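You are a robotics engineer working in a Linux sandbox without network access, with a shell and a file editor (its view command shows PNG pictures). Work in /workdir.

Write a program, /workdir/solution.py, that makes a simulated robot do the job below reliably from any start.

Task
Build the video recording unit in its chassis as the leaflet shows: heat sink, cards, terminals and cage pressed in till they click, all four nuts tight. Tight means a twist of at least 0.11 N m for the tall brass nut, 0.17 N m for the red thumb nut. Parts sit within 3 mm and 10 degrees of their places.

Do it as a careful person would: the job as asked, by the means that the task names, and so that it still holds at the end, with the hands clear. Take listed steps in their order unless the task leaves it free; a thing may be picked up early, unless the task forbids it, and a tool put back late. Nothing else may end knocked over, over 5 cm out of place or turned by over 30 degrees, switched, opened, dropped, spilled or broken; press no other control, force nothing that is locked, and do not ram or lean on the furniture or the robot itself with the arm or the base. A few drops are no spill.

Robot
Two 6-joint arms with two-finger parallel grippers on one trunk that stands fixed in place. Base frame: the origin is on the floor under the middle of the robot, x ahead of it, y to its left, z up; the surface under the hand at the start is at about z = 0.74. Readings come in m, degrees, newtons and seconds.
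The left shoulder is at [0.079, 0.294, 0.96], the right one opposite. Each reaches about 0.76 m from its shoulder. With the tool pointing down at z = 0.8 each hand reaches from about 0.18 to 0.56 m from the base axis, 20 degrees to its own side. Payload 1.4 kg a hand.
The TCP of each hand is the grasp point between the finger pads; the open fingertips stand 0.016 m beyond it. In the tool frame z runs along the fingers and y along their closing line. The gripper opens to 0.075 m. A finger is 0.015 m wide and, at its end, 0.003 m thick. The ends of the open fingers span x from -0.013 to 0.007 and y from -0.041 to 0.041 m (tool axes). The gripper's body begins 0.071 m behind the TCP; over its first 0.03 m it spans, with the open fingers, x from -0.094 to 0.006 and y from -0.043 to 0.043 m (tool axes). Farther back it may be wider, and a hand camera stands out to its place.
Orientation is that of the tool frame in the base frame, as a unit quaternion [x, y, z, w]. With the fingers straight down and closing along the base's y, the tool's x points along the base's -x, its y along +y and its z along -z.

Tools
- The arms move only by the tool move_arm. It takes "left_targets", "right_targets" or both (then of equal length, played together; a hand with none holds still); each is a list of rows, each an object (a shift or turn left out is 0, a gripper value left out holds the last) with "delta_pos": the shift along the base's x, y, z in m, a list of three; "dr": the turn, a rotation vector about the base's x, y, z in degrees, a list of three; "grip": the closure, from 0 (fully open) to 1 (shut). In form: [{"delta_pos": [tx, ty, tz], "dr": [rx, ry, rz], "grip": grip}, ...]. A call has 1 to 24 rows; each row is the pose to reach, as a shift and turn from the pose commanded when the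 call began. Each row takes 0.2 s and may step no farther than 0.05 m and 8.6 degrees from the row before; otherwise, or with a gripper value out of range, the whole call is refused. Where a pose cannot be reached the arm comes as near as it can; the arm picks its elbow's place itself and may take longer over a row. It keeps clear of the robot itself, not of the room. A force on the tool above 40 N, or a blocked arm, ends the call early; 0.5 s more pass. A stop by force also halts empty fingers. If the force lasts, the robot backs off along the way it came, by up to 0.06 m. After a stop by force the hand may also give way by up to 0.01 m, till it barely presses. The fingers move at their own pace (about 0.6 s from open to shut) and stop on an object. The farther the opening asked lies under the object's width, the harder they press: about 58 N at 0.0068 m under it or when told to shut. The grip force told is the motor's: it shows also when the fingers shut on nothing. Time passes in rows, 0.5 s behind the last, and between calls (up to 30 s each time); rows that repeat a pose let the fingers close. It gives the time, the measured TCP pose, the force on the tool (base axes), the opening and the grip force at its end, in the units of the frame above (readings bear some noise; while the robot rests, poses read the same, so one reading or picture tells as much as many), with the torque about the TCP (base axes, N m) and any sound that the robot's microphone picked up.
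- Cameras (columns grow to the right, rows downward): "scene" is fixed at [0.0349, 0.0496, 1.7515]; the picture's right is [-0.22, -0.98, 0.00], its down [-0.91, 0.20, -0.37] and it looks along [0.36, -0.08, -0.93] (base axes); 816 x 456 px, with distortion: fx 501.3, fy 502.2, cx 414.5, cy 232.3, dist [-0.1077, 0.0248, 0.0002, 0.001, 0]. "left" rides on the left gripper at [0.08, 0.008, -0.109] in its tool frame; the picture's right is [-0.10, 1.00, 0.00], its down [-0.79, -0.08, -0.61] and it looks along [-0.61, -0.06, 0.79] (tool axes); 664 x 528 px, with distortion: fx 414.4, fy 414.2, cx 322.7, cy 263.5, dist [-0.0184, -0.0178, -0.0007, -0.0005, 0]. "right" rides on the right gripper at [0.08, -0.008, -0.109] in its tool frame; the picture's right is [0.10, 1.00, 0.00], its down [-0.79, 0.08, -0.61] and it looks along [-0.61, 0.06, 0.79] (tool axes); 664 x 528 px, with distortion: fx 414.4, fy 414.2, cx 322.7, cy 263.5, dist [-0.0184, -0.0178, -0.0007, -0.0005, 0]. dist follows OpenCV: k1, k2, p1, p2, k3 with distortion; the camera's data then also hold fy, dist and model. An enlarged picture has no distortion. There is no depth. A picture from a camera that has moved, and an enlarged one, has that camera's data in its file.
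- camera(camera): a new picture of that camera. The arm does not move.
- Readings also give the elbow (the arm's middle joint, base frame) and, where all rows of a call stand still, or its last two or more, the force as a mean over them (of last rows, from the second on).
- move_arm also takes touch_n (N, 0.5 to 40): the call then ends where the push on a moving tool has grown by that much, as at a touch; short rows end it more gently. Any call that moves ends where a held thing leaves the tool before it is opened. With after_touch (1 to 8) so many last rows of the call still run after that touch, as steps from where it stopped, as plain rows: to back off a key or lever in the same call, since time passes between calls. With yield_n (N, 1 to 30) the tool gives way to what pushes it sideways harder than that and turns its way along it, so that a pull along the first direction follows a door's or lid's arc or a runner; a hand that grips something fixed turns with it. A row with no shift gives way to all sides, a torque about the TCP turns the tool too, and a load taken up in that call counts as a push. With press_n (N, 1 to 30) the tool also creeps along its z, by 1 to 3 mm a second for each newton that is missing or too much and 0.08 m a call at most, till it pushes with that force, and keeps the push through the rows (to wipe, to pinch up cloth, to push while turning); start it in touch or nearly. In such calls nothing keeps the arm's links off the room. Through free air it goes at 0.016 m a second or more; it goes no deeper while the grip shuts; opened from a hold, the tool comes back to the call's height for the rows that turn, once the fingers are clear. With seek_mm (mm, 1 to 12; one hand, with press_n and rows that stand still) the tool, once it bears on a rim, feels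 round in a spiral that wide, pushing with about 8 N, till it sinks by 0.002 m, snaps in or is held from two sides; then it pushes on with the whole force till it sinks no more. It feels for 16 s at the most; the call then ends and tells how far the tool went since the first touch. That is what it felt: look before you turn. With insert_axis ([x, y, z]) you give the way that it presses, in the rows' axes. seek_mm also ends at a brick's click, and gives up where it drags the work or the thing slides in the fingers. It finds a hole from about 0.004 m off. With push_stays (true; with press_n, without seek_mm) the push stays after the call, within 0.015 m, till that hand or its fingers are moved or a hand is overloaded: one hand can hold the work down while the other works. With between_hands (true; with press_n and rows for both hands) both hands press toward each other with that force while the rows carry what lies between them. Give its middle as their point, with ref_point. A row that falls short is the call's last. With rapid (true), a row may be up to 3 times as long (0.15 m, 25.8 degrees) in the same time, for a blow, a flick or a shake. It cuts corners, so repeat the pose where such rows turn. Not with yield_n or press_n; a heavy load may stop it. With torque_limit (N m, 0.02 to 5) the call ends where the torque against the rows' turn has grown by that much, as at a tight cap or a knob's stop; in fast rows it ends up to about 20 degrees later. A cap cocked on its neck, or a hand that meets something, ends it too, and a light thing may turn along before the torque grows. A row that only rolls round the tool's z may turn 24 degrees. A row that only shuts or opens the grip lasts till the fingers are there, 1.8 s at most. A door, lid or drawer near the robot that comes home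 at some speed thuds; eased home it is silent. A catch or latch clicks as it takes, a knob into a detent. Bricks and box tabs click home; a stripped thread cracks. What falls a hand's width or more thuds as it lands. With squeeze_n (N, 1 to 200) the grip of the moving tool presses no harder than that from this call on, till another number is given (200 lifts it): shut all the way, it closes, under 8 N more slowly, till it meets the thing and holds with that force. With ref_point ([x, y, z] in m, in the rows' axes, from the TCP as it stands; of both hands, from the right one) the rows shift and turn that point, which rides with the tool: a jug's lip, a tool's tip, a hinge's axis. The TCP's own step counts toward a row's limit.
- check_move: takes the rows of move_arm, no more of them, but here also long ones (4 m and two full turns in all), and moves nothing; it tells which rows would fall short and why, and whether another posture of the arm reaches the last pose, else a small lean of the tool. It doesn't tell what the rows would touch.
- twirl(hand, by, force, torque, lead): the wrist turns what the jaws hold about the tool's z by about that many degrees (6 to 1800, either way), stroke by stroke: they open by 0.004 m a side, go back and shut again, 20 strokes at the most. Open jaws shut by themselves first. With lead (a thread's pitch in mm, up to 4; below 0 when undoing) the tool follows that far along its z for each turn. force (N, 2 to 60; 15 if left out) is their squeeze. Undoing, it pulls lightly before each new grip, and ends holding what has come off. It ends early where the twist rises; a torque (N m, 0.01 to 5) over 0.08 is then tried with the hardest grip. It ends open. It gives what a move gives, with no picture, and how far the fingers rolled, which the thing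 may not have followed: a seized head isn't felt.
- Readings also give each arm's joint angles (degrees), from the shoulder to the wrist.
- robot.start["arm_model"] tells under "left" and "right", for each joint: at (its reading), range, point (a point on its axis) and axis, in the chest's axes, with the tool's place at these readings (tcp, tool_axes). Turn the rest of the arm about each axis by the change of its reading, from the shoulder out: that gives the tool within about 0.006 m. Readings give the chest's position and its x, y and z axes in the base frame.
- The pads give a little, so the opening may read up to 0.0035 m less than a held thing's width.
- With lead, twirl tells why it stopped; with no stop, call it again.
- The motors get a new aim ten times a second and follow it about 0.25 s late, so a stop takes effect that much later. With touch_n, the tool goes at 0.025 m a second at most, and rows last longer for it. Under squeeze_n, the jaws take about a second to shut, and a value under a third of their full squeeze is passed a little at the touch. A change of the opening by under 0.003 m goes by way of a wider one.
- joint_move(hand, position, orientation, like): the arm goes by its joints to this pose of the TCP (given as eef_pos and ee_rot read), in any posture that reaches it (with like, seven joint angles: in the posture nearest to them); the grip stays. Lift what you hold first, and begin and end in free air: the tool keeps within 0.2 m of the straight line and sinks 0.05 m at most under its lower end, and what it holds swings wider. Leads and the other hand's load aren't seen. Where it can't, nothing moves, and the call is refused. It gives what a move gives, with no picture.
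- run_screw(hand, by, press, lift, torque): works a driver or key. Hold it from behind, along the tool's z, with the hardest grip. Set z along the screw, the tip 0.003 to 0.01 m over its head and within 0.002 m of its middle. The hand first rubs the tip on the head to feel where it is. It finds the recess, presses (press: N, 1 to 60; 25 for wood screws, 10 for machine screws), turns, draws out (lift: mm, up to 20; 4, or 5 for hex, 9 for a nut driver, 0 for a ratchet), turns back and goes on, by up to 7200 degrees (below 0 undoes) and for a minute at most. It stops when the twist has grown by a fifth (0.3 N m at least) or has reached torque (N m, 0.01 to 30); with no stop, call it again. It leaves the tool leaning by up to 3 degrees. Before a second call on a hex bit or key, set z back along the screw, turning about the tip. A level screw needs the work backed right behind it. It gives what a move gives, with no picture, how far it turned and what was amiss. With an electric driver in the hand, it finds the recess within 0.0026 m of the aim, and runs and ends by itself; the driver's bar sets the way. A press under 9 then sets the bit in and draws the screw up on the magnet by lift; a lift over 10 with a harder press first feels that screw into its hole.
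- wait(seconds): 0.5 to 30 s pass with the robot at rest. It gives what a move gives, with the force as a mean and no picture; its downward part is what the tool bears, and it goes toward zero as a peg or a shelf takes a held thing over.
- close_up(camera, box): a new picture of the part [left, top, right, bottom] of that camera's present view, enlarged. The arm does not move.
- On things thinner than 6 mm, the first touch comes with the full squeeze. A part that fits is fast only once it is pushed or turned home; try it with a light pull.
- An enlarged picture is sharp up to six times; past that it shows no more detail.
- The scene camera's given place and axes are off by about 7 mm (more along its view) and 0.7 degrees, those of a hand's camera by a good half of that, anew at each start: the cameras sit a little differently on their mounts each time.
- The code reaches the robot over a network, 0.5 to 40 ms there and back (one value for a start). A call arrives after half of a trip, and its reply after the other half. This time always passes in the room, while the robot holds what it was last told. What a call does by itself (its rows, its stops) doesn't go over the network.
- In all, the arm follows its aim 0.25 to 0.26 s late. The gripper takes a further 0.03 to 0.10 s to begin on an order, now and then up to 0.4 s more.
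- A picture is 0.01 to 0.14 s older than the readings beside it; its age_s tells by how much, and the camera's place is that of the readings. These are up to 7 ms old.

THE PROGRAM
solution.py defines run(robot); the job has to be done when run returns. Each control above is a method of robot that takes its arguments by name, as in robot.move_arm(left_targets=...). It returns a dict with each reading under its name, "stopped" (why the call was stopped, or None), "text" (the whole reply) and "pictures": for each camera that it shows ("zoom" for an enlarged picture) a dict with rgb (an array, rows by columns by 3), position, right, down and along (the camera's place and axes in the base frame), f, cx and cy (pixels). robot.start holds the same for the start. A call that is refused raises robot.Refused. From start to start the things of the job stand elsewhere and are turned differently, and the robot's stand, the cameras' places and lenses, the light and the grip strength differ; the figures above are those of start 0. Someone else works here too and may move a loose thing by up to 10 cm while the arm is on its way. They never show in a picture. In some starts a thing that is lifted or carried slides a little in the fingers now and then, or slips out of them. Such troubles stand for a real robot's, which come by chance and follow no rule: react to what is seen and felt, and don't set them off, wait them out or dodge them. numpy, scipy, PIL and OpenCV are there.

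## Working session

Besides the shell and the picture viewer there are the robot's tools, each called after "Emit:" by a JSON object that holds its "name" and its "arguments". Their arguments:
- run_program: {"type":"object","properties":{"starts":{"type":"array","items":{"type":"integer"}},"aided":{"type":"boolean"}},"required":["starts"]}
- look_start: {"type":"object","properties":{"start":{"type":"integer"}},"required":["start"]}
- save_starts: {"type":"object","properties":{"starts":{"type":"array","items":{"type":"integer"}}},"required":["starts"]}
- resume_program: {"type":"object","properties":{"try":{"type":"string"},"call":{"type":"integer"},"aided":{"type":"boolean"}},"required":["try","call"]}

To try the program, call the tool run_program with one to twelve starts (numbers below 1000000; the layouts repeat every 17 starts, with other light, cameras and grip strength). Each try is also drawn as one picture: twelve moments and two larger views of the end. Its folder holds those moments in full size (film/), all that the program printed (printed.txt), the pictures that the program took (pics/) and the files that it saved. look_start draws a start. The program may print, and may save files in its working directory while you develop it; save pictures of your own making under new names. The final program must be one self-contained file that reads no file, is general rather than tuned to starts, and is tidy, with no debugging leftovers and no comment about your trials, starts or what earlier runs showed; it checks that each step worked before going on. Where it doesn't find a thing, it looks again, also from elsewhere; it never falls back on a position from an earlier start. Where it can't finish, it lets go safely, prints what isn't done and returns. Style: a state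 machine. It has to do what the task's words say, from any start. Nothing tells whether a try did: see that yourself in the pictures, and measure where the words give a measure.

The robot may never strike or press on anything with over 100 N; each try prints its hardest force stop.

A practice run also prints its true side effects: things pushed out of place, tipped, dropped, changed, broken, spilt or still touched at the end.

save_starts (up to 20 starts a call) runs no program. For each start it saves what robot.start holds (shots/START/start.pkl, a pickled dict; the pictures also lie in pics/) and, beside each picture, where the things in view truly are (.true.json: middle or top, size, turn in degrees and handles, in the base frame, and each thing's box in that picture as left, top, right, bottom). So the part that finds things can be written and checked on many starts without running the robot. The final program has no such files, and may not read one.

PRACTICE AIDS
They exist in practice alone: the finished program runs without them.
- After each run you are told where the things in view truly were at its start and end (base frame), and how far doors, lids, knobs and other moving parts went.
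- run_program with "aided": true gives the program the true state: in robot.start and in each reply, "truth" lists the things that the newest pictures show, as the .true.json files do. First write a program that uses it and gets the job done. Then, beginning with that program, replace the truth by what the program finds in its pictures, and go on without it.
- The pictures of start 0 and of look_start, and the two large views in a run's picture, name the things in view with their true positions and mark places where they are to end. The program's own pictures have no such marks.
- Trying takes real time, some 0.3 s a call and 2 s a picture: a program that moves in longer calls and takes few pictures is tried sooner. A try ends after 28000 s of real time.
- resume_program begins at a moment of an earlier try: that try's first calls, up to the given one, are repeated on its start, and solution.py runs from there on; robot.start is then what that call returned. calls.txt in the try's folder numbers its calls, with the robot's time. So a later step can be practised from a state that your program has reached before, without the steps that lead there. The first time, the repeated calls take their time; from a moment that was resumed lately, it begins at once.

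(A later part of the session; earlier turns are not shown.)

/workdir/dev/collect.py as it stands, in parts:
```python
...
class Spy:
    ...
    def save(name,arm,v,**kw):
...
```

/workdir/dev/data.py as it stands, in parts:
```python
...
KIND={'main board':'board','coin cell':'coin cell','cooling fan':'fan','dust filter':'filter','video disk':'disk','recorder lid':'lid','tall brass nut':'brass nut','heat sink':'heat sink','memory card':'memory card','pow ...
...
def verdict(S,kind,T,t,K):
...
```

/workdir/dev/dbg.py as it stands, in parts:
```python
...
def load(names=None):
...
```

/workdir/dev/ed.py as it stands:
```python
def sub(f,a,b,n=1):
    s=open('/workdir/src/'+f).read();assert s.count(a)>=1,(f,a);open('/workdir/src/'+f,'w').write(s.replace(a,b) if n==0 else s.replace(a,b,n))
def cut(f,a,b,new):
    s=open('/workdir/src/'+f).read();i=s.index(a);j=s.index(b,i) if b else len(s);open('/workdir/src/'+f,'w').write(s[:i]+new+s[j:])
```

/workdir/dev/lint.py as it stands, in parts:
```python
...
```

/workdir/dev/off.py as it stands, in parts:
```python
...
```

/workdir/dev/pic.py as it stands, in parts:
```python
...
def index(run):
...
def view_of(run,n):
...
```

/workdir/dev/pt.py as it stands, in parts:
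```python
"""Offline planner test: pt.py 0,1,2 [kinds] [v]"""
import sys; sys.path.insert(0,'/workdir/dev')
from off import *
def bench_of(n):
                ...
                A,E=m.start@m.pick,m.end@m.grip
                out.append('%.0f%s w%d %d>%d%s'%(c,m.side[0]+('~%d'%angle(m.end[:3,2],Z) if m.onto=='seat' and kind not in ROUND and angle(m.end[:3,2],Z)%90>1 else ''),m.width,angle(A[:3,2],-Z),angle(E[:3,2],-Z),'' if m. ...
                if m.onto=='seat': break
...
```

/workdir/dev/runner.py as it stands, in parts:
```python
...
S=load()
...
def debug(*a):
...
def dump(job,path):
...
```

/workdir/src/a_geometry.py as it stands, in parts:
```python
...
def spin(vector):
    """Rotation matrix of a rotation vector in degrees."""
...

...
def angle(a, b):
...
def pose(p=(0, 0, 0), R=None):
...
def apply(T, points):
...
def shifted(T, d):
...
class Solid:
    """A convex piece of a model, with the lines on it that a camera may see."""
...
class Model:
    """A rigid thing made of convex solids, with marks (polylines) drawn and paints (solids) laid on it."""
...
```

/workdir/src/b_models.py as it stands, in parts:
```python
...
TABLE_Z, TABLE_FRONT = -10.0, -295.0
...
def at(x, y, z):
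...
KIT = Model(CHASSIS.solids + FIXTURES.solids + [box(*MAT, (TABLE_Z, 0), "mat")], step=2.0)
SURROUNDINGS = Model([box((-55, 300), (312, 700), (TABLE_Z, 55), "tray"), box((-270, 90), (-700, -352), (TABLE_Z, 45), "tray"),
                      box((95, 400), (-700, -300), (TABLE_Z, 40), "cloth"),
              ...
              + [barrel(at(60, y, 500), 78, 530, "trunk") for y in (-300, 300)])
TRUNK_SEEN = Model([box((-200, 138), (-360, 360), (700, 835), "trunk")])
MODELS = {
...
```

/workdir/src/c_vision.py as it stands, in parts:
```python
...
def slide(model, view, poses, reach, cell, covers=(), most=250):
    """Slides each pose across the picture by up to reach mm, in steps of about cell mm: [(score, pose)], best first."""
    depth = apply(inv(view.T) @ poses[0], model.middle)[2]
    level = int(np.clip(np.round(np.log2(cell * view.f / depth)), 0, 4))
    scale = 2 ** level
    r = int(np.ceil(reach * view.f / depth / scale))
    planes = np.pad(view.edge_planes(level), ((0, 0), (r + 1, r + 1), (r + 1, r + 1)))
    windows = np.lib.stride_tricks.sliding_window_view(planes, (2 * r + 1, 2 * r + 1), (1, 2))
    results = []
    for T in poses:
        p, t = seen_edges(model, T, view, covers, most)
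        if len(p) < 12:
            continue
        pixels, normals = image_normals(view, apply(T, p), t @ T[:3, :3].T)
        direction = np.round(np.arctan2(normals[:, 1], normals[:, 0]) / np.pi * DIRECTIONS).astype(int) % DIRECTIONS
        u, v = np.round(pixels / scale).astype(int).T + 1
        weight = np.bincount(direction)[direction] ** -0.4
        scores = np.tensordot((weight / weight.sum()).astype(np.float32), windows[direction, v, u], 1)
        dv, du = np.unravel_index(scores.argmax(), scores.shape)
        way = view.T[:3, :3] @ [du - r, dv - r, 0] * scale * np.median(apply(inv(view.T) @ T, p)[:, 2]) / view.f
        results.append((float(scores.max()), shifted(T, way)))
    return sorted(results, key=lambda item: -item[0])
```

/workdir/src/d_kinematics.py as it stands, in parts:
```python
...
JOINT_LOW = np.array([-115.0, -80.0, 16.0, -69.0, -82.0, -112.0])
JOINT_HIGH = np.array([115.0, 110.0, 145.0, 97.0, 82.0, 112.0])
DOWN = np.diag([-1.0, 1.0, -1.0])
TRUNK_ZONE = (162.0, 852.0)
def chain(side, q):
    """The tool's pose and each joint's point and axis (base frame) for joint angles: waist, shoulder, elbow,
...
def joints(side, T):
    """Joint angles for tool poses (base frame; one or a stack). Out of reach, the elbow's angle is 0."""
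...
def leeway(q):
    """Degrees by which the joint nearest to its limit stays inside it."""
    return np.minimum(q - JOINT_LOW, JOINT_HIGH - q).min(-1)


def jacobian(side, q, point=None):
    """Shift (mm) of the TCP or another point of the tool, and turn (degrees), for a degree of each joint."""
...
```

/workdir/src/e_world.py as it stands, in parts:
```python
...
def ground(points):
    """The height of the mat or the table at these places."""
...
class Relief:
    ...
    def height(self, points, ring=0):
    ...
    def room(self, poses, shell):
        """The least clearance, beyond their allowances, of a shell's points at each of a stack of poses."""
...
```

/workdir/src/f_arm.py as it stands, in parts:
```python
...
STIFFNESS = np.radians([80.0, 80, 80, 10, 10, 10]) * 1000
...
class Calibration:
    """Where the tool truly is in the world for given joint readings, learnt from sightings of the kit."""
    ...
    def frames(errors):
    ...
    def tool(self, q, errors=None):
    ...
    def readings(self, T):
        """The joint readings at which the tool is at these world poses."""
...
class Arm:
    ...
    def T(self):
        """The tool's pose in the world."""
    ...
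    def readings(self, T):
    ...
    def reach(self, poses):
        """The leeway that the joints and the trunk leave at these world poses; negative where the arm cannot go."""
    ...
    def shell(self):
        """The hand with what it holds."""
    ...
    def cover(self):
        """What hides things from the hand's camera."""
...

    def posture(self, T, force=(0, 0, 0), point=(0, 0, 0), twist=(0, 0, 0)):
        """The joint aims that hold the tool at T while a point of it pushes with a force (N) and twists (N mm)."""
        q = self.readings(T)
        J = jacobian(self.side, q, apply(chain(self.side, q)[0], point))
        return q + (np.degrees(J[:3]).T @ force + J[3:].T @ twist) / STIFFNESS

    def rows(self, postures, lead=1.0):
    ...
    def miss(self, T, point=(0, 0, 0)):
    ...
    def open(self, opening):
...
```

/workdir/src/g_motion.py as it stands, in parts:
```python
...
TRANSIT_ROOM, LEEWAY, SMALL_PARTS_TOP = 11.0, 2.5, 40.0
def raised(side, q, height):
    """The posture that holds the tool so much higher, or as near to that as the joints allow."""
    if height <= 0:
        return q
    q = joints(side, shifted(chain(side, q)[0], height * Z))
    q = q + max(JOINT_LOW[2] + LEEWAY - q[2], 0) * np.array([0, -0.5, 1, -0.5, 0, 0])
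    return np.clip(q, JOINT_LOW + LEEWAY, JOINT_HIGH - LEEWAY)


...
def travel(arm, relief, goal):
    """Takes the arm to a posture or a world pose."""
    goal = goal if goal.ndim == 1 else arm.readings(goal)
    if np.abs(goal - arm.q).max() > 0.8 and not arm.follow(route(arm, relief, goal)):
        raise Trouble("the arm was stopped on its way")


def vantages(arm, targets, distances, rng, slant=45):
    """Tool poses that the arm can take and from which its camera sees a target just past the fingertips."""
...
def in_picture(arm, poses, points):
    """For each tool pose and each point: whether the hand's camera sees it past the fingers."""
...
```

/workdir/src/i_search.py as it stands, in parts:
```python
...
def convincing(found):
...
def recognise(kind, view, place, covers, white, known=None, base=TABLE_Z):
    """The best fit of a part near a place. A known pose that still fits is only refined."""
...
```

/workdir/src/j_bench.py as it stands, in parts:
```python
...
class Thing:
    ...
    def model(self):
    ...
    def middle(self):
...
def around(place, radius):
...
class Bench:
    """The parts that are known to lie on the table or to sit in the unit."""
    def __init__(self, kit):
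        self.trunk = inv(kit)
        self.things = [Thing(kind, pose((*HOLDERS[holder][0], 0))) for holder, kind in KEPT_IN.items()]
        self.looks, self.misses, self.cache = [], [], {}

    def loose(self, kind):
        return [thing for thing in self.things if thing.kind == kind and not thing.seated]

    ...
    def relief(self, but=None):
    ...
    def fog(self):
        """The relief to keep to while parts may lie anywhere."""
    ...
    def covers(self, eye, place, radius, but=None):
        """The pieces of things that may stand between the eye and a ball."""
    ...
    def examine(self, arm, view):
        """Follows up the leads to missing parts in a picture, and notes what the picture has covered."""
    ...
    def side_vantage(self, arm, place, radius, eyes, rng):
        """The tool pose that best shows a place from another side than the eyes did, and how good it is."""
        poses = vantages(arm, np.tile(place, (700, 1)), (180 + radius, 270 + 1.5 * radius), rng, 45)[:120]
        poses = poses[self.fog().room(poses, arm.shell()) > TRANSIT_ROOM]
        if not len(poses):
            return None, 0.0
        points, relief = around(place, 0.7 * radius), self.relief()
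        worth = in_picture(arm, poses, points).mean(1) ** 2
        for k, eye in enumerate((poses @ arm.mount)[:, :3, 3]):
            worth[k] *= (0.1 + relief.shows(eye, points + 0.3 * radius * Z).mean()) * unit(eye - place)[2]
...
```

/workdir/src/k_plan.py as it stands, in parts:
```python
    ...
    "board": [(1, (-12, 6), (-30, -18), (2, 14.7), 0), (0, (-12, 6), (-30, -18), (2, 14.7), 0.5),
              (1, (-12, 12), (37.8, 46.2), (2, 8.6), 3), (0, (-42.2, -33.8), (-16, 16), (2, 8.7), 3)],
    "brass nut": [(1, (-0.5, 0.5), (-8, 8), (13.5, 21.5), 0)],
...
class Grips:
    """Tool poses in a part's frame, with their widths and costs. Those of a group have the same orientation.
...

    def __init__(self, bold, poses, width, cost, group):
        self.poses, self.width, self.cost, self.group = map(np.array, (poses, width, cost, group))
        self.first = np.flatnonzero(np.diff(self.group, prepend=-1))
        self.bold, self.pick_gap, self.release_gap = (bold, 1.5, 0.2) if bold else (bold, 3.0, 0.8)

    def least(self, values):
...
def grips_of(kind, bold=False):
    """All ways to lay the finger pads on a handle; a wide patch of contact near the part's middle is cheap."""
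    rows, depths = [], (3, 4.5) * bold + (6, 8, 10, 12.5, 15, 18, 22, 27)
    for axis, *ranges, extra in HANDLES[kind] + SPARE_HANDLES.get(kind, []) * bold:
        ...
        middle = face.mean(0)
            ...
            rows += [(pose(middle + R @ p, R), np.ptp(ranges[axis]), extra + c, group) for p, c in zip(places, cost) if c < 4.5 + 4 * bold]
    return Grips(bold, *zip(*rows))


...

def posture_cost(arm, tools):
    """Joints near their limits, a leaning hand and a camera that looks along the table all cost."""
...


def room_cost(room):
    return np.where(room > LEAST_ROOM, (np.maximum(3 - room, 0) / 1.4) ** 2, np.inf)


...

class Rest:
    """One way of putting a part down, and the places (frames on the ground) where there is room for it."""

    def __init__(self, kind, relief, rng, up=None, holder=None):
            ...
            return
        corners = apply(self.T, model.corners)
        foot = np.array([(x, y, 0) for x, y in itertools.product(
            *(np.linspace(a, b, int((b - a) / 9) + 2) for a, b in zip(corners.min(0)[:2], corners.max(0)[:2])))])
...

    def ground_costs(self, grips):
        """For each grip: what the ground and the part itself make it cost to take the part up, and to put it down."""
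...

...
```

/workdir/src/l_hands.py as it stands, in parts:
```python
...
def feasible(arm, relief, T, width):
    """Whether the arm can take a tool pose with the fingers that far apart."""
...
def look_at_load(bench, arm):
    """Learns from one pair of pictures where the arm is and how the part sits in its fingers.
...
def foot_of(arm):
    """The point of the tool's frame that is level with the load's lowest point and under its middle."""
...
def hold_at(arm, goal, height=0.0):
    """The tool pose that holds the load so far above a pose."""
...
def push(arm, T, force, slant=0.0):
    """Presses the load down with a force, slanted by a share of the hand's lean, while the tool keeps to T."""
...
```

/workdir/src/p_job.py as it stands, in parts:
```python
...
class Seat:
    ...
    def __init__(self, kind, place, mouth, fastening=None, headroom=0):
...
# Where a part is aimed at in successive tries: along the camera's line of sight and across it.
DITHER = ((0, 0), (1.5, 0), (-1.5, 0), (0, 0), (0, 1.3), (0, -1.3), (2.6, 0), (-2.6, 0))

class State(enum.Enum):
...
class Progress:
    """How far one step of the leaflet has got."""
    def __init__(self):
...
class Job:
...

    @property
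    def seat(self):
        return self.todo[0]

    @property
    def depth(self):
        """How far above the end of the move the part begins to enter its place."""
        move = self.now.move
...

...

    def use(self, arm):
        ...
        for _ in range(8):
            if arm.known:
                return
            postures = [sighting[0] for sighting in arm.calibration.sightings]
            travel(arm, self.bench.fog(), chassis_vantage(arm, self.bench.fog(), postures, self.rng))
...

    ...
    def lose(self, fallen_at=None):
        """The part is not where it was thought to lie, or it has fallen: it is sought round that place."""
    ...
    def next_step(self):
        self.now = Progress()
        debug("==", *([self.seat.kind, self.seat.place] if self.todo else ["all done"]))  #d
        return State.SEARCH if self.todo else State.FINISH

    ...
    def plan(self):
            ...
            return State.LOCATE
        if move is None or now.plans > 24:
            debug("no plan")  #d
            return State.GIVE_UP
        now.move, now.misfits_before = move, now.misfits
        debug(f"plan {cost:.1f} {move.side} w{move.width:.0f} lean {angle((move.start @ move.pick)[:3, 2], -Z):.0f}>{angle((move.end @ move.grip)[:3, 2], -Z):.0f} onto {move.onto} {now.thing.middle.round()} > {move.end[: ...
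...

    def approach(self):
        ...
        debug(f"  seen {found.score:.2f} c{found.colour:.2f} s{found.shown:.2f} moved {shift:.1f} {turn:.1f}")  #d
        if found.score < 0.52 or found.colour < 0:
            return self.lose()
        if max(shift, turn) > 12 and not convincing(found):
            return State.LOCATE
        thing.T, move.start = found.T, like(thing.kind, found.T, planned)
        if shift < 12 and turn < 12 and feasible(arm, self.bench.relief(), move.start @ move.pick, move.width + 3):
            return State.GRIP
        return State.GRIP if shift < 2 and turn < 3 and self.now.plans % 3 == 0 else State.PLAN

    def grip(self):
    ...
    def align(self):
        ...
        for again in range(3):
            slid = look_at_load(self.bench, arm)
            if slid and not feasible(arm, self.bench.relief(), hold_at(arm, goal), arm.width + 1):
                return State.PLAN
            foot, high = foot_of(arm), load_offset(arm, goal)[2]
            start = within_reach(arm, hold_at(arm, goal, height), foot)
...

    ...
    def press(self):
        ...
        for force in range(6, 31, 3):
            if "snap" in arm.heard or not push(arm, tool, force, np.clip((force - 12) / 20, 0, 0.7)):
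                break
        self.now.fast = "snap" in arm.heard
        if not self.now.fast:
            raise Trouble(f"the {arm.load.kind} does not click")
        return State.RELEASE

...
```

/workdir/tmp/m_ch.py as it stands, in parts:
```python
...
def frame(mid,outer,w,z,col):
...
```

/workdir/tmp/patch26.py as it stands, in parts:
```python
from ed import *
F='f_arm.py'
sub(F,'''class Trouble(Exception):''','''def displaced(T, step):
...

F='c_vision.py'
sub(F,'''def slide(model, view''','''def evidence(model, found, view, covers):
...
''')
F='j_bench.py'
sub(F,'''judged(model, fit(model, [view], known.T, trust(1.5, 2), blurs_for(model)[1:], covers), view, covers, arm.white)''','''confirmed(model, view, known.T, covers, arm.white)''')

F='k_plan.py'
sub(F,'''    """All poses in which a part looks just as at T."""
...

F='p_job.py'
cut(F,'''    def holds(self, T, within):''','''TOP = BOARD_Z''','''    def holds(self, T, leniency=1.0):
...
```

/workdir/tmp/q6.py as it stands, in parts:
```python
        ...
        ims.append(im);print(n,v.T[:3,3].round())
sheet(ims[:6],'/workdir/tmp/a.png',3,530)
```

```bash
cd /workdir && cp -r src tmp/src_bak3 && cat > tmp/patch27.py <<'EOF'
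from ed import *
# 1 slide
sub('c_vision.py','depth = apply(inv(view.T) @ poses[0], model.middle)[2]','depth = np.linalg.norm(apply(poses[0], model.middle) - view.T[:3, 3])')
# 3 surroundings, trunk
cut('b_models.py','SURROUNDINGS = ','TRUNK = ','''SURROUNDINGS = Model([box((-30, 300), (318, 700), (TABLE_Z, 31), "tray"), box((-10, 280), (345, 700), (31, 55), "cloth"),
                      box((-272, 25), (-700, -362), (TABLE_Z, 31), "tray"), box((-255, 10), (-700, -385), (31, 55), "cloth"),
                      box((25, 400), (-700, -338), (TABLE_Z, 30), "cloth"),
                      Solid([(x, y, z) for x, z in ((100, TABLE_Z), (195, 260), (290, 260), (320, TABLE_Z)) for y in (-255, 205)], "paper")])
''')
sub('b_models.py','TRUNK_SEEN = Model([box((-200, 138), (-360, 360), (700, 835), "trunk")])','TRUNK_EDGE = (165.0, 862.0)\nTRUNK_SEEN = Model([box((-200, TRUNK_EDGE[0]), (-360, 360), (700, TRUNK_EDGE[1]), "trunk")])')
# 6 elbow
sub('d_kinematics.py','''    """Degrees by which the joint nearest to its limit stays inside it."""
    return np.minimum(q - JOINT_LOW, JOINT_HIGH - q).min(-1)
''','''    """Degrees by which the joint nearest to its limit stays inside it. Those of a stretched elbow count half."""
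    return np.minimum((q - JOINT_LOW) * (1, 1, 0.5, 1, 1, 1), JOINT_HIGH - q).min(-1)


def bent(q, least):
    """The posture, drawn in if its elbow is bent by less than that."""
    return q + max(least - q[2], 0) * np.array([0, -0.5, 1, -0.5, 0, 0])
''')
sub('g_motion.py','''    q = joints(side, shifted(chain(side, q)[0], height * Z))
    q = q + max(JOINT_LOW[2] + LEEWAY - q[2], 0) * np.array([0, -0.5, 1, -0.5, 0, 0])
''','''    q = bent(joints(side, shifted(chain(side, q)[0], height * Z)), JOINT_LOW[2] + LEEWAY)
''')
sub('g_motion.py','goal = goal if goal.ndim == 1 else arm.readings(goal)','goal = goal if goal.ndim == 1 else bent(arm.readings(goal), STRAIGHTEST)')
sub('d_kinematics.py','DOWN = np.diag','STRAIGHTEST = 11.0\nDOWN = np.diag')
sub('f_arm.py','''        q = self.readings(T)
        J = jacobian(self.side, q, apply(chain(self.side, q)[0], point))
        return q + (np.degrees(J[:3]).T @ force + J[3:].T @ twist) / STIFFNESS
''','''        q = bent(self.readings(T), STRAIGHTEST)
        J = jacobian(self.side, q, apply(chain(self.side, q)[0], point))
        return q + np.degrees(J[:3]).T @ force / STIFFNESS
''')
sub('f_arm.py','''    def posture(self, T, force=(0, 0, 0), point=(0, 0, 0), twist=(0, 0, 0)):
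        """The joint aims that hold the tool at T while a point of it pushes with a force (N) and twists (N mm)."""''','''    def posture(self, T, force=(0, 0, 0), point=(0, 0, 0)):
        """The joint aims that hold the tool at T while a point of it pushes with a force (N)."""''')
sub('f_arm.py','''        q = self.readings(T)
        share = 0.95''','''        q = bent(self.readings(T), STRAIGHTEST)
        share = 0.95''')
# 2 trunk
sub('f_arm.py','''    @property
    def known(self):''','''    @property
    def kit(self):
        """The world's pose in the base frame."""
        return Calibration.frames(self.calibration.errors)[0]

    @property
    def known(self):''')
sub('j_bench.py','''    def loose(self, kind):''','''    def place_trunk(self, kit):
        self.trunk, self.cache = inv(kit), {}

    def loose(self, kind):''')
sub('j_bench.py','''        self.trunk = inv(kit)
        self.things''','''        self.place_trunk(kit)
        self.things''')
sub('j_bench.py','self.looks, self.misses, self.cache = [], [], {}','self.looks, self.misses = [], []')
sub('p_job.py','''            if arm.known:
                self.bench.examine(arm, view)''','''            if arm.known:
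                self.bench.place_trunk(arm.kit)
                self.bench.examine(arm, view)''')
sub('p_job.py','''        self.now = Progress()
        debug("==",''','''        self.now = Progress()
        self.bench.place_trunk(self.arm.kit)
        debug("==",''')
cut('k_plan.py','def posture_cost','def room_cost','''def behind_trunk(arm, tools):
    """Whether the trunk stands between the hand's camera and the fingertips."""
    tools = arm.kit @ tools
    eye, tip = (tools @ arm.mount)[..., :3, 3] + 20 * Z, tools[..., :3, 3]
    return (eye[..., 0] < TRUNK_EDGE[0]) & (np.cross(tip - eye, at(TRUNK_EDGE[0], 0, TRUNK_EDGE[1] + 5) - eye)[..., 1] < 0)


def posture_cost(arm, tools):
    """Joints near their limits, a leaning hand and a camera that looks along the table or at the trunk all cost."""
    spare = arm.reach(tools)
    lean, sight = (np.degrees(np.arccos(np.clip(-tools[..., 2, :3] @ axis, -1, 1))) for axis in (Z, arm.mount[:3, 2]))
    cost = (np.maximum(12 - spare, 0) / 5.5) ** 2 + (lean / 60) ** 2 + (np.maximum(sight - 55, 0) / 16) ** 2
    return np.where((spare > LEEWAY) & (lean < 70), cost + 4 * behind_trunk(arm, tools), np.inf)


''')
# 5 lid
sub('k_plan.py','''    def __init__(self, bold, poses, width, cost, group):''','''    def __init__(self, kind, bold, poses, width, cost, group):''')
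sub('k_plan.py','''        self.bold, self.pick_gap, self.release_gap = (bold, 1.5, 0.2) if bold else (bold, 3.0, 0.8)
''','''        self.bold, self.release_gap = bold, 0.2 if bold else 0.8
        self.pick_gap = 6.0 if kind == "lid" else 1.5 if bold else 3.0
''')
sub('k_plan.py','return Grips(bold, *zip(*rows))','return Grips(kind, bold, *zip(*rows))')
sub('k_plan.py','rows, depths = [], (3, 4.5) * bold + (6, 8, 10, 12.5, 15, 18, 22, 27)','rows, depths = [], (12, 14) if kind == "lid" else (3, 4.5) * bold + (6, 8, 10, 12.5, 15, 18, 22, 27)')
# approach, align, press, dither
sub('p_job.py','''        if found.score < 0.52 or found.colour < 0:
            return self.lose()
        if max(shift''','''        if found.shown < 0.3 and found.score < 0.7:
            return State.GRIP if thing.located else State.LOCATE
        if found.score < 0.52 or found.colour < 0:
            return self.lose()
        if max(shift''')
sub('p_job.py','''        if shift < 12 and turn < 12 and feasible(arm, self.bench.relief(), move.start @ move.pick, move.width + 3):
            return State.GRIP''','''        fits = feasible(arm, self.bench.relief(), move.start @ move.pick, move.width + 3)
        if max(shift, turn) < 12 and fits and arm.reach((move.end @ move.grip)[None])[0] > 0.5:
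            return State.GRIP''')
sub('p_job.py','''            slid = look_at_load(self.bench, arm)
            if slid and not feasible(arm, self.bench.relief(), hold_at(arm, goal), arm.width + 1):
                return State.PLAN
''','''            slid, tool = look_at_load(self.bench, arm), hold_at(arm, goal)
            if slid and not feasible(arm, self.bench.relief(), tool, arm.width + 1) or arm.reach(tool[None])[0] < -2 and self.now.plans % 3:
                return State.PLAN
''')
sub('p_job.py','''            if "snap" in arm.heard or not push(arm, tool, force, np.clip((force - 12) / 20, 0, 0.7)):
                break
''','''            if "snap" in arm.heard or not push(arm, tool, force, np.clip((force - 12) / 20, 0, 0.7)):
                break
            if np.linalg.norm(arm.miss(tool, foot_of(arm))[:2]) > 4 + force / 6:
                break
''')
sub('p_job.py','DITHER = ((0, 0), (1.5, 0), (-1.5, 0), (0, 0), (0, 1.3), (0, -1.3), (2.6, 0), (-2.6, 0))','DITHER = ((0, 0), (0, 0), (2, 0), (-2, 0), (3.8, 0), (-3.8, 0), (0, 1.5), (0, -1.5))')
sub('p_job.py','''        if move is None or now.plans > 24:
            debug("no plan")  #d
            return State.GIVE_UP
''','''        if move is None and not held and now.plans < 12:
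            debug("no plan, so it is something else")  #d
            return self.lose()
        if move is None or now.plans > 24:
            debug("no plan")  #d
            return State.GIVE_UP
''')
EOF
PYTHONPATH=dev python tmp/patch27.py && grep -n "twist=" src/*.py; python dev/lint.py; (timeout 560 python dev/pt.py 1,2,3 "" > tmp/p0.txt 2>&1 &) ; timeout 560 python dev/pt.py 7,13,0 "" > tmp/p1.txt 2>&1; sleep 5; cat tmp/p0.txt tmp/p1.txt
```

```text
== 1 [50. 50.] 3coin[17l w3 0>30] 5powe[30l w42 9>8 grou; 18l w42 41>48 powe; 3l w10 29>29] 7term[49r w10 64>24 grou; 23l~2 w24 39>39] 14lid[56r w28 17>14 grou; 37l~2 w28 66>66] 15red [11l w24 48>48] 89s
== 2 [  50. -100.] 0boar[24l w8 53>54] 2bras[28l w16 50>50] 4heat[13l w32 14>5 grou; 5r w32 32>32] 5powe[47l w32 12>27 grou; 21l w42 41>48 powe; 6r w10 39>39] 6memo[18l w4 57>57] 7term[33r w10 2>2 grou; 23r~2 w24 39>39] term? 14lid[41r w28 8>0 grou; 25r~2 w28 39>39] 73s
== 7 [50. 50.] 3coin[16l w3 0>30] 7term[38l w24 48>38 grou; 22l~2 w24 36>36] 8term[19l w24 11>11 grou; 11l w24 32>57] 14lid[49r w28 36>36 grou; 25l~2 w28 41>42] 15red [10l w24 44>45] 94s
== 13 [-100.   50.] 5powe[36l w32 2>11 grou; 9l w42 41>48] 8term[11l w24 32>57] 41s
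== 0 [0. 0.] 7term[19l~2 w24 30>30] 8term[11l w10 0>0 grou; 5l w24 36>36] 9fan[11r w40 32>50 grou; 1l w40 14>14] 14lid[21r w28 9>9 grou; 15l w28 50>50] 53s
```

```bash
cd /workdir && python - <<'EOF'
s=open('dev/pt.py').read()
s=s.replace("""'' if m.onto=='seat' else ' '+m.onto[:4]))""","""(' e%d/%d s%d'%(job.arms[m.side].readings(A)[2],job.arms[m.side].readings(E)[2],angle((E@job.arms[m.side].mount)[:3,2],-Z)))+(' ask%d'%angle(m.pick[:3,1],m.grip[:3,1]))*(angle(m.pick[:3,1],m.grip[:3,1])>1)+('' if m.onto=='seat' else ' '+m.onto[:4]+str(m.end[:2,3].round()))))""")
open('dev/pt.py','w').write(s)
EOF
(timeout 560 python dev/pt.py 1,2 "0,1,2,6,7,14" > tmp/p0.txt 2>&1 &) ; timeout 560 python dev/pt.py 7,0 "0,1,2,6,7,14" > tmp/p1.txt 2>&1; sleep 25; cat tmp/p0.txt tmp/p1.txt; for s in 1 2 7 0; do echo -- $s; grep -h "==\| plan " runs/026_start$s/debug.txt | grep -A3 "== term\|== lid\|== board" | sed -e 's/  */ /g' | cut -c1-100 | head -16; done
```

```text
== 1 [50. 50.] 0boar[7l w8 26>27 e41/33 s64] 1bras[6l w16 38>39 e81/37 s76] 2bras[4l w16 32>32 e35/63 s70] 6memo[3l w4 29>29 e57/29 s8] 7term[49l w10 0>0 e110/55 s37 grou[-113.   92.]; 36l w10 48>39 e76/124 s3 grou[-224.  315.]; 23l~2 w24 38>39 e131/31 s76] 14lid[56r w28 17>14 e23/50 s22 ask7 grou[-161. -176.]; 37l~2 w28 66>66 e79/33 s103] 42s
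== 2 [  50. -100.] 0boar[24l w8 53>54 e84/21 s91] 1bras[5r w16 35>36 e59/41 s73] 2bras[28l w16 50>50 e31/45 s88] 6memo[18l w4 57>57 e69/21 s94] 7term[33r w10 2>2 e55/66 s34 grou[-214.  130.]; 23r~2 w24 39>39 e101/27 s76] term? 14lid[41r w28 8>0 e28/73 s37 ask7 grou[-174.  -37.]; 25r~2 w28 39>39 e94/21 s6] 46s
== 7 [50. 50.] 0boar[7l w8 26>27 e44/36 s64] 1bras[5l w16 35>36 e86/33 s73] 2bras[2l w16 20>21 e101/41 s58] 6memo[2l w4 26>26 e60/32 s10] 7term[38l w24 48>38 e70/107 s3 grou[-201.  316.]; 22l~2 w24 36>36 e109/28 s73] 14lid[49r w28 36>36 e21/47 s73 ask7 grou[-166.   67.]; 25l~2 w28 41>42 e94/21 s7] 35s
== 0 [0. 0.] 0boar[6l w8 20>21 e119/35 s58] 1bras[4l w16 32>32 e91/35 s70] 2bras[4l w16 32>32 e47/72 s70] 6memo[2l w4 23>23 e76/33 s61] 7term[19l~2 w24 30>30 e126/26 s67] 14lid[21r w28 9>9 e47/83 s28 grou[-163. -194.]; 15l w28 50>50 e63/39 s88] 34s
-- 1
 36 44.5 == board [10. 35. 10.]
 36 44.5 plan 6.8 left w12 lean 30>30 onto seat [ 37. 228. 8.] > [10. 35. 10.]
 72 86.4 == brass nut [30. -5. 11.6]
 72 86.4 plan 3.5 left w16 lean 36>36 onto seat [ 59. 143. 11.] > [30. -5. 12.]
--
 393 534.0 == terminal [46. 57. 11.6]
 393 534.0 plan 19.7 left w24 lean 36>36 onto seat [-124. 287. 9.] > [46. 57. 12.]
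 393 534.0 slow plan 32.4
 426 610.8 == terminal [46. 25. 11.6]
 426 610.8 plan 23.5 left w10 lean 3>3 onto ground [-273. 293. 2.] > [-90. 120. 12.]
 426 610.8 slow plan 6.6
 448 645.4 plan 15.3 left w10 lean 45>42 onto ground [-99. 117. 12.] > [-146. 220. 1.]
--
 686 928.0 == lid [ 0. 0. 20.]
 686 928.0 plan 51.4 right w28 lean 12>3 onto ground [ -0. -216. 42.] > [-132. -199. 0.]
 698 946.4 plan 48.3 right w28 lean 8>3 onto ground [ -0. -219. 41.] > [-165. -154. 0.]
-- 2
 47 70.2 == board [10. 35. 10.]
 47 70.2 plan 17.9 left w8 lean 54>54 onto seat [ 27. 221. 15.] > [10. 35. 10.]
 61 92.4 plan 34.6 left w8 lean 54>54 onto ground [ 27. 224. 14.] > [-131. 385. -10.]
 66 102.3 plan 19.4 left w8 lean 60>57 onto seat [ 27. 224. 14.] > [10. 35. 10.]
--
2416 2723.0 == terminal [46. 57. 11.6]
2416 2723.0 plan 4.1 right w24 lean 42>42 onto seat [-272. 128. -1.] > [46. 57. 12.]
2508 2816.6 plan 12.3 right w24 lean 42>42 onto ground [-277. 131. -1.] > [-237. 228. 0.]
2519 2833.4 plan 4.1 right w24 lean 42>42 onto seat [-237. 228. 9.] > [46. 57. 12.]
--
3079 3395.7 == terminal [46. 25. 11.6]
3079 3395.7 plan 4.5 right w24 lean 37>39 onto seat [-115. -120. 9.] > [46. 25. 12.]
3184 3500.9 plan 12.9 right w24 lean 39>36 onto ground [-120. -116. 9.] > [-230. -128. 0.]
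3196 3518.8 plan 4.6 right w24 lean 39>39 onto seat [-230. -129. 9.] > [46. 25. 12.]
--
4048 4399.4 == lid [ 0. 0. 20.]
-- 7
 44 62.6 == board [10. 35. 10.]
 44 62.6 plan 6.5 left w12 lean 30>30 onto seat [ 37. 228. 8.] > [10. 35. 10.]
 79 102.1 == brass nut [30. -5. 11.6]
 79 102.1 plan 3.4 left w16 lean 36>36 onto seat [-82. 237. 11.] > [30. -5. 12.]
--
 348 477.9 == terminal [46. 57. 11.6]
 348 477.9 plan 36.2 left w24 lean 54>36 onto ground [-76. 313. -5.] > [-226. 227. 0.]
 348 477.9 slow plan 17.4
 371 527.7 plan 19.6 left w24 lean 36>36 onto seat [-226. 227. 9.] > [46. 57. 12.]
--
 399 586.2 == terminal [46. 25. 11.6]
 399 586.2 plan 16.1 left w24 lean 12>12 onto ground [-275. 275. -5.] > [-188. 351. -5.]
 420 613.6 plan 8.2 left w24 lean 33>57 onto seat [-192. 359. -5.] > [46. 25. 12.]
 459 659.1 == fan [-48. 40. 6.]
--
 655 887.1 == lid [ 0. 0. 20.]
-- 0
 55 80.4 == board [10. 35. 10.]
 55 80.4 plan 5.3 left w12 lean 27>27 onto seat [-185. 357. -3.] > [10. 35. 10.]
 93 126.2 == brass nut [30. -5. 11.6]
 93 126.2 plan 2.9 left w16 lean 30>30 onto seat [-191. -25. 11.] > [30. -5. 12.]
--
 375 502.9 == terminal [46. 57. 11.6]
 375 502.9 plan 17.3 left w24 lean 30>30 onto seat [-205. 195. 9.] > [46. 57. 12.]
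 375 502.9 slow plan 51.9
 400 570.7 == terminal [46. 25. 11.6]
 400 570.7 plan 9.8 left w24 lean 5>3 onto ground [-290. -62. -1.] > [-122. 361. -10.]
 424 603.7 plan 3.3 left w24 lean 33>33 onto seat [-122. 361. -1.] > [46. 25. 12.]
 458 642.1 == fan [-48. 40. 6.]
--
 642 874.6 == lid [ 0. 0. 20.]
 642 874.6 plan 15.4 right w28 lean 9>9 onto ground [ -12. -223. 42.] > [-156. -198. 0.]
 672 918.2 plan 9.0 left w28 lean 54>54 onto seat [-156. -198. 42.] > [ 0. 0. 20.]
```

```bash
cd /workdir && cat > tmp/r1.py <<'EOF'
import sys; sys.path.insert(0,'/workdir/dev')
from pt import *
ims=[]
for n in (2,1):
    job,b,K=bench_of(n)
    h=b.relief().levels[:,0].reshape(GRID_SIZE)/10
    h=h[300:780,300:1150][::-1,::-1]
    im=cv2.applyColorMap(np.uint8(np.clip((h+12)*4,0,255)),cv2.COLORMAP_TURBO)[...,::-1].copy()
    for t in b.things: cv2.putText(im,t.kind[:5],(int(449-t.middle[1])-15,int(159-t.middle[0])),0,.4,(255,255,255),1)
    ims.append(im)
Image.fromarray(np.vstack(ims)).save('tmp/a.png')
EOF
python tmp/r1.py
```

```text
(no output)
```

View /workdir/tmp/a.png

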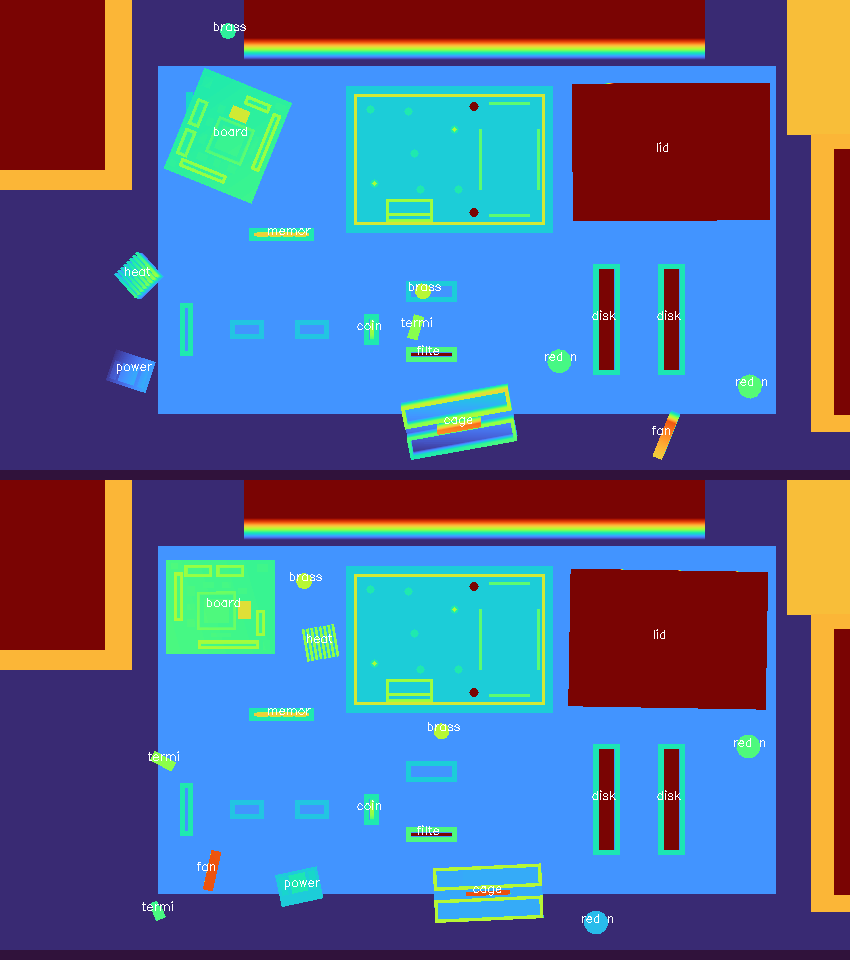

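```bash
cd /workdir && cat > tmp/patch28.py <<'EOF'
from ed import *
cut('k_plan.py','''        corners = apply(self.T, model.corners)
        foot = np.array''','''    def ground_costs''','''        self.places = free_places(relief, apply(self.T, model.corners), kind == "lid", rng)[:450]

''')
sub('k_plan.py','''class Rest:''','''def free_places(relief, corners, hollow, rng):
    """Frames on level ground, spread over the table, in which the outline of some corners meets nothing."""
    level = np.min([ground(FIELD + 9 * d) for d in (X, -X, Y, -Y)], 0)
    blocked = (relief.height(FIELD, 5) > level + 0.5) | (FIELD[..., 0] < TABLE_FRONT + 15) | (FIELD[..., 0] > MAT[0][1] + 20)
    reach = int(np.linalg.norm(corners[:, :2], axis=1).max() / FIELD_CELL) + 1
    places = []
    for R in (spin(a * Z) for a in range(0, 360, 15)):
        foot = np.zeros((2 * reach + 1,) * 2, np.float32)
        outline = cv2.convexHull(np.round((corners @ R.T)[:, 1::-1] / FIELD_CELL + reach).astype(np.int32))
        cv2.drawContours(foot, [outline], 0, 1, 1 if hollow else -1)
        free = cv2.filter2D(np.pad(np.float32(blocked), 1, constant_values=1), -1, foot, borderType=cv2.BORDER_REPLICATE)[1:-1, 1:-1] < 0.5
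        margin = np.minimum(cv2.distanceTransform(np.uint8(free), cv2.DIST_L2, 3), 4)[free]
        spots = FIELD[free][np.argsort(rng.random(len(margin)) - margin)]
        spots = spots[np.unique(np.floor(spots[:, 0] / 25) * 100 + np.floor(spots[:, 1] / 25), return_index=True)[1]]
        places += [pose(spot + ground(spot) * Z, R) for spot in spots]
    return rng.permutation(np.reshape(places, (-1, 4, 4)))


class Rest:''')
sub('k_plan.py','(1, (-12, 12), (37.8, 46.2), (2, 8.6), 3), (0, (-42.2, -33.8), (-16, 16), (2, 8.7), 3)]','(1, (-12, 12), (37.8, 46.2), (2, 8.6), 7), (0, (-42.2, -33.8), (-16, 16), (2, 8.7), 7)]')
EOF
PYTHONPATH=dev python tmp/patch28.py; python dev/lint.py; (timeout 560 python dev/pt.py 1,2 "0,2,7,14" > tmp/p0.txt 2>&1 &) ; timeout 560 python dev/pt.py 7,0 "0,7,14" > tmp/p1.txt 2>&1; sleep 25; cat tmp/p0.txt tmp/p1.txt; python - <<'EOF'
import json,glob
for f in glob.glob('/workdir/shots/2/pics/*scene.true.json'):
    d=json.load(open(f))
    for t in (d if isinstance(d,list) else d['things']):
        if 'nut' in t['name'] or 'term' in t['name']: print(t['name'],t.get('centre'),t.get('tilt'))
EOF
```

```text
== 1 [50. 50.] 0boar[9l w12 32>32 e52/28 s70] 2bras[4l w16 32>32 e35/63 s70] 7term[48r w10 64>26 e24/118 s11 ask3 grou[-235. -242.]; 23l~2 w24 39>39 e37/31 s76] 14lid[56r w28 17>14 e23/50 s22 ask7 grou[-160. -178.]; 37l~2 w28 66>66 e78/33 s103] 30s
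== 2 [  50. -100.] 0boar[25l w18 47>48 e66/27 s85 grou[-132.  -72.]; 6r w12 27>27 e99/28 s64] 2bras[28l w16 50>50 e31/45 s88] 7term[33r w10 2>2 e55/86 s34 grou[-202. -278.]; 23r~2 w24 39>39 e120/27 s76] term? 14lid[41r w28 8>0 e28/82 s37 ask7 grou[-160. -150.]; 25r~2 w28 39>39 e79/21 s6] 46s
== 7 [50. 50.] 0boar[8l w12 29>30 e50/24 s67] 7term[38l w24 36>51 e68/84 s88 grou[-128.   98.]; 20l~2 w24 36>36 e80/28 s73] 14lid[49r w28 36>36 e21/49 s73 ask7 grou[-178.   75.]; 25l~2 w28 41>42 e97/21 s7] 41s
== 0 [0. 0.] 0boar[6l w12 26>27 e129/27 s64] 7term[19l~2 w24 30>30 e126/26 s67] 14lid[21r w28 9>9 e47/83 s28 grou[-160. -198.]; 15l w28 50>50 e61/39 s88] 33s
tall brass nut [0.74, 0.107, 0.751] 0
tall brass nut [0.478, -0.086, 0.761] 0
alarm terminal [0.337, 0.017, 0.749] 0
alarm terminal [0.442, -0.078, 0.759] 0
red thumb nut [0.408, -0.222, 0.757] 0
```

```bash
cd /workdir && cat > tmp/patch29.py <<'EOF'
from ed import *
sub('j_bench.py','''        poses = vantages(arm, np.tile(place, (700, 1)), (180 + radius, 270 + 1.5 * radius), rng, 45)[:120]
        poses = poses[self.fog().room(poses, arm.shell()) > TRANSIT_ROOM]
        if not len(poses):
''','''        for farthest, slant in ((270, 45), (330, 55), (400, 64)):
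            poses = vantages(arm, np.tile(place, (700, 1)), (180 + radius, farthest + 1.5 * radius), rng, slant)[:120]
            poses = poses[self.fog().room(poses, arm.shell()) > TRANSIT_ROOM]
            if len(poses) > 20:
                break
        if not len(poses):
''')
sub('j_bench.py','''        points, relief = around(place, 0.7 * radius), self.relief()
        worth = in_picture(arm, poses, points).mean(1) ** 2
''','''        points, relief = around(place, 0.7 * radius), self.relief()
        worth = in_picture(arm, poses, points).mean(1) ** 2 * 270 / farthest
''')
EOF
PYTHONPATH=dev python tmp/patch29.py; grep -l "recognise\|examine" tmp/*.py dev/*.py; cat dev/data.py; cat tmp/q7.py; cat dev/off.py
```

```text
tmp/patch27.py
tmp/t15.py
from dbg import *
import os
def views(S,run):
    L=pickle.load(open(f'{run}/log.pkl','rb'));out=[]
    for l in L:
        if 'pic' not in l: continue
        v=S.View(dict(rgb=np.array(Image.open(f"{run}/{l['pic']}")),f=l['f'],cx=l['centre'][0],cy=l['centre'][1],position=[0,0,0],right=[1,0,0],down=[0,1,0],along=[0,0,1]),l['T'])
        out.append((l,v))
    return out
KIND={'main board':'board','coin cell':'coin cell','cooling fan':'fan','dust filter':'filter','video disk':'disk','recorder lid':'lid','tall brass nut':'brass nut','heat sink':'heat sink','memory card':'memory card','power card':'power card','alarm terminal':'terminal','disk cage':'cage','red thumb nut':'red nut'}
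RUNS=[r for r in sorted(glob.glob('/workdir/runs/01[01]_start*')) if os.path.exists(r+'/log.pkl')]
def verdict(S,kind,T,t,K):
    m=S.MODELS[kind];c=np.array(t['centre'])*1000-K
    d=S.apply(T,m.middle)-c;tilt=S.angle(T[:3,2],S.Z)
    dt=abs(tilt-t['tilt'])
    if kind=='fan': dt=min(abs(S.angle(T[:3,:3]@a,S.Z)-t['tilt']) for a in (S.Y,-S.Y,S.Z,-S.Z))
    if kind=='coin cell': dt=0
    dy=0
    if kind not in S.ROUND and t['tilt']<30 and tilt<30:
        dy=np.degrees(np.arctan2(T[1,0],T[0,0]))-90-t['yaw'];p=180 if kind in S.SYMMETRIES else 360
        dy=abs((dy+p/2)%p-p/2)
    return np.linalg.norm(d),dt,dy
def vw(S,r,l): return S.View(dict(rgb=np.array(Image.open(f"{r}/{l['pic']}")),f=l['f'],cx=l['centre'][0],cy=l['centre'][1],position=[0,0,0],right=[1,0,0],down=[0,1,0],along=[0,0,1]),l['T'])
import sys;sys.path.insert(0,'/workdir/dev')
from pic import *
k=664/530
v,a,j=view_of('026_start6',804);w,_,_=view_of('026_start6',833)
for name,vv,px in (('rim outer a',v,(150,175)),('rim outer b',v,(30,170)),('foot',v,(150,161)),('rim outer',w,(100,114)),('rim outer',w,(220,100)),('left side',w,(246,40)),('far side',v,(266,240))):
    print(name,[vv.on_level(np.array(px)*k,z).round()[:2].tolist() for z in(-10,10,30,40)])
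import sys,time,json,os; sys.path.insert(0,'/workdir/dev')
import runner
from runner import *
globals().update({k:v for k,v in S.__dict__.items() if not k.startswith('_') and k!='run'})
S.debug=lambda *a:print(*a);S.snap=S.trace=lambda *a:None
from data import KIND,verdict
def truth(n):
    seen={}
    for c in ['scene','left','right']:
        for t in json.load(open(f'/workdir/shots/{n%17}/pics/000_{c}.true.json'))['things']: seen[(t['name'],tuple(t['centre']))]=t
    T=list(seen.values());K=np.array(next(t for t in T if t['name']=='dust filter')['centre'])*1000+(195,-17.85,0);K[2]=750
    return T,K
```

```bash
cd /workdir && cat > dev/rt.py <<'EOF'
"""Recognition regression on the survey leads of a run: rt.py RUN starts out"""
import sys,re;sys.path.insert(0,'/workdir/dev')
from pic import *
from data import KIND,verdict
def truth(n):
    seen={}
    for c in ['scene','left','right']:
        for t in json.load(open(f'/workdir/shots/{n%17}/pics/000_{c}.true.json'))['things']: seen[(t['name'],tuple(t['centre']))]=t
    T=list(seen.values());K=np.array(next(t for t in T if t['name']=='dust filter')['centre'])*1000+(195,-17.85,0);K[2]=750
    return T,K
out=[]
for n in map(int,sys.argv[2].split(',')):
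    run=f'{sys.argv[1]}_start{n}';T,K=truth(n);I=index(run)
    for l in open(f'/workdir/runs/{run}/debug.txt'):
        if '==' in l: break
        m=re.match(r'\s*(\d+).*lead (.*) at \[(.*)\]',l)
        if not m: continue
        c,kind,place=int(m[1]),m[2],np.array(m[3].split(),float)
        v,a,j=view_of(run,c);a.width=75;a.load=None
        b=S.Bench(S.inv(j.bench.trunk));cov=a.cover()+b.covers(v.T[:3,3],place,1.5*S.MODELS[kind].radius)
        t0=time.process_time();f=S.recognise(kind,v,place,cov,a.white)
        mine=[x for x in T if KIND.get(x['name'])==kind]
        e=min([verdict(S,kind,f.T,x,K) for x in mine],default=(999,0,0))
        near=min([np.linalg.norm((1000*np.array(x['centre'])-K-place)[:2]) for x in mine],default=999)<S.MODELS[kind].radius
        out.append(dict(n=n,c=c,kind=kind,score=f.score,colour=f.colour,shown=f.shown,conv=S.convincing(f),e=e,near=near,t=time.process_time()-t0))
pickle.dump(out,open(sys.argv[3],'wb'))
EOF
cat > dev/rs.py <<'EOF'
import sys,pickle,numpy as np
R=sum([pickle.load(open(f,'rb')) for f in sys.argv[1:]],[])
ok=lambda r:r['e'][0]<8 and r['e'][1]<12 and r['e'][2]<12
print(len(R),'near',sum(r['near'] for r in R),'right&conv',sum(ok(r) and r['conv'] for r in R),'time %.2f'%np.mean([r['t'] for r in R]))
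f=lambda r:'%d/%d %s %.2f c%.2f s%.2f e%d,%d,%d'%(r['n'],r['c'],r['kind'],r['score'],r['colour'],r['shown'],*r['e'])
print('WRONG conv:',*[f(r)+';' for r in R if r['conv'] and not ok(r)])
print('MISSED:',*[f(r)+';' for r in R if not r['conv'] and r['near']])
EOF
(python dev/rt.py 026 0,1,2,4,5,6 tmp/ra.pkl &) ; python dev/rt.py 026 7,10,11,12,13,14 tmp/rb.pkl; sleep 20; python dev/rs.py tmp/ra.pkl tmp/rb.pkl
```

```text
202 near 145 right&conv 125 time 1.15
WRONG conv: 0/55 red nut 0.83 c0.88 s1.00 e79,0,0; 1/21 board 0.69 c0.71 s0.94 e9,0,0; 1/31 red nut 0.78 c0.89 s0.84 e230,0,0; 2/19 board 0.68 c0.74 s0.90 e9,0,0; 2/31 fan 0.68 c0.75 s1.00 e11,0,0; 2/47 red nut 0.85 c0.87 s1.00 e191,1,0; 4/23 fan 0.86 c0.74 s1.00 e6,15,0; 4/53 red nut 0.81 c0.91 s1.00 e108,50,0; 5/19 board 0.71 c0.49 s0.94 e8,0,0; 5/29 red nut 0.85 c0.86 s0.59 e91,0,0; 6/14 board 0.66 c0.82 s0.75 e17,0,0; 6/28 fan 0.81 c0.89 s0.83 e573,47,0; 6/29 red nut 0.84 c0.86 s1.00 e166,129,0; 7/15 red nut 0.74 c0.63 s1.00 e175,0,0; 7/18 board 0.72 c0.75 s0.94 e8,0,0; 7/21 terminal 0.80 c0.75 s1.00 e1,13,0; 7/27 fan 0.81 c0.88 s1.00 e273,49,0; 10/18 board 0.75 c0.74 s0.90 e8,0,0; 10/30 red nut 0.86 c0.87 s1.00 e63,0,0; 11/30 red nut 0.83 c0.86 s0.97 e79,0,0; 12/30 red nut 0.87 c0.89 s0.96 e98,22,0; 13/23 red nut 0.84 c0.87 s1.00 e164,0,0; 14/38 board 0.65 c0.75 s0.78 e11,0,0; 14/42 red nut 0.80 c0.88 s1.00 e126,38,0;
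MISSED: 5/27 heat sink 0.40 c0.24 s0.62 e14,28,0; 5/41 heat sink 0.44 c0.59 s1.00 e8,26,0; 5/53 red nut 0.88 c0.87 s0.38 e2,1,0; 7/12 lid 0.29 c0.72 s0.91 e66,0,123; 7/26 lid 0.85 c0.84 s0.39 e4,0,0; 10/12 lid 0.55 c0.87 s0.88 e50,0,179; 10/23 brass nut 0.79 c-0.02 s1.00 e0,0,0; 11/12 lid 0.56 c0.82 s0.87 e31,0,179; 11/29 fan 0.55 c0.69 s0.68 e17,24,0; 12/13 lid 0.40 c0.80 s0.59 e43,22,90; 13/27 heat sink 0.60 c0.69 s1.00 e8,45,0; 14/14 lid 0.32 c0.70 s0.84 e41,7,89; 14/15 board 0.63 c0.71 s0.51 e9,0,0;
```

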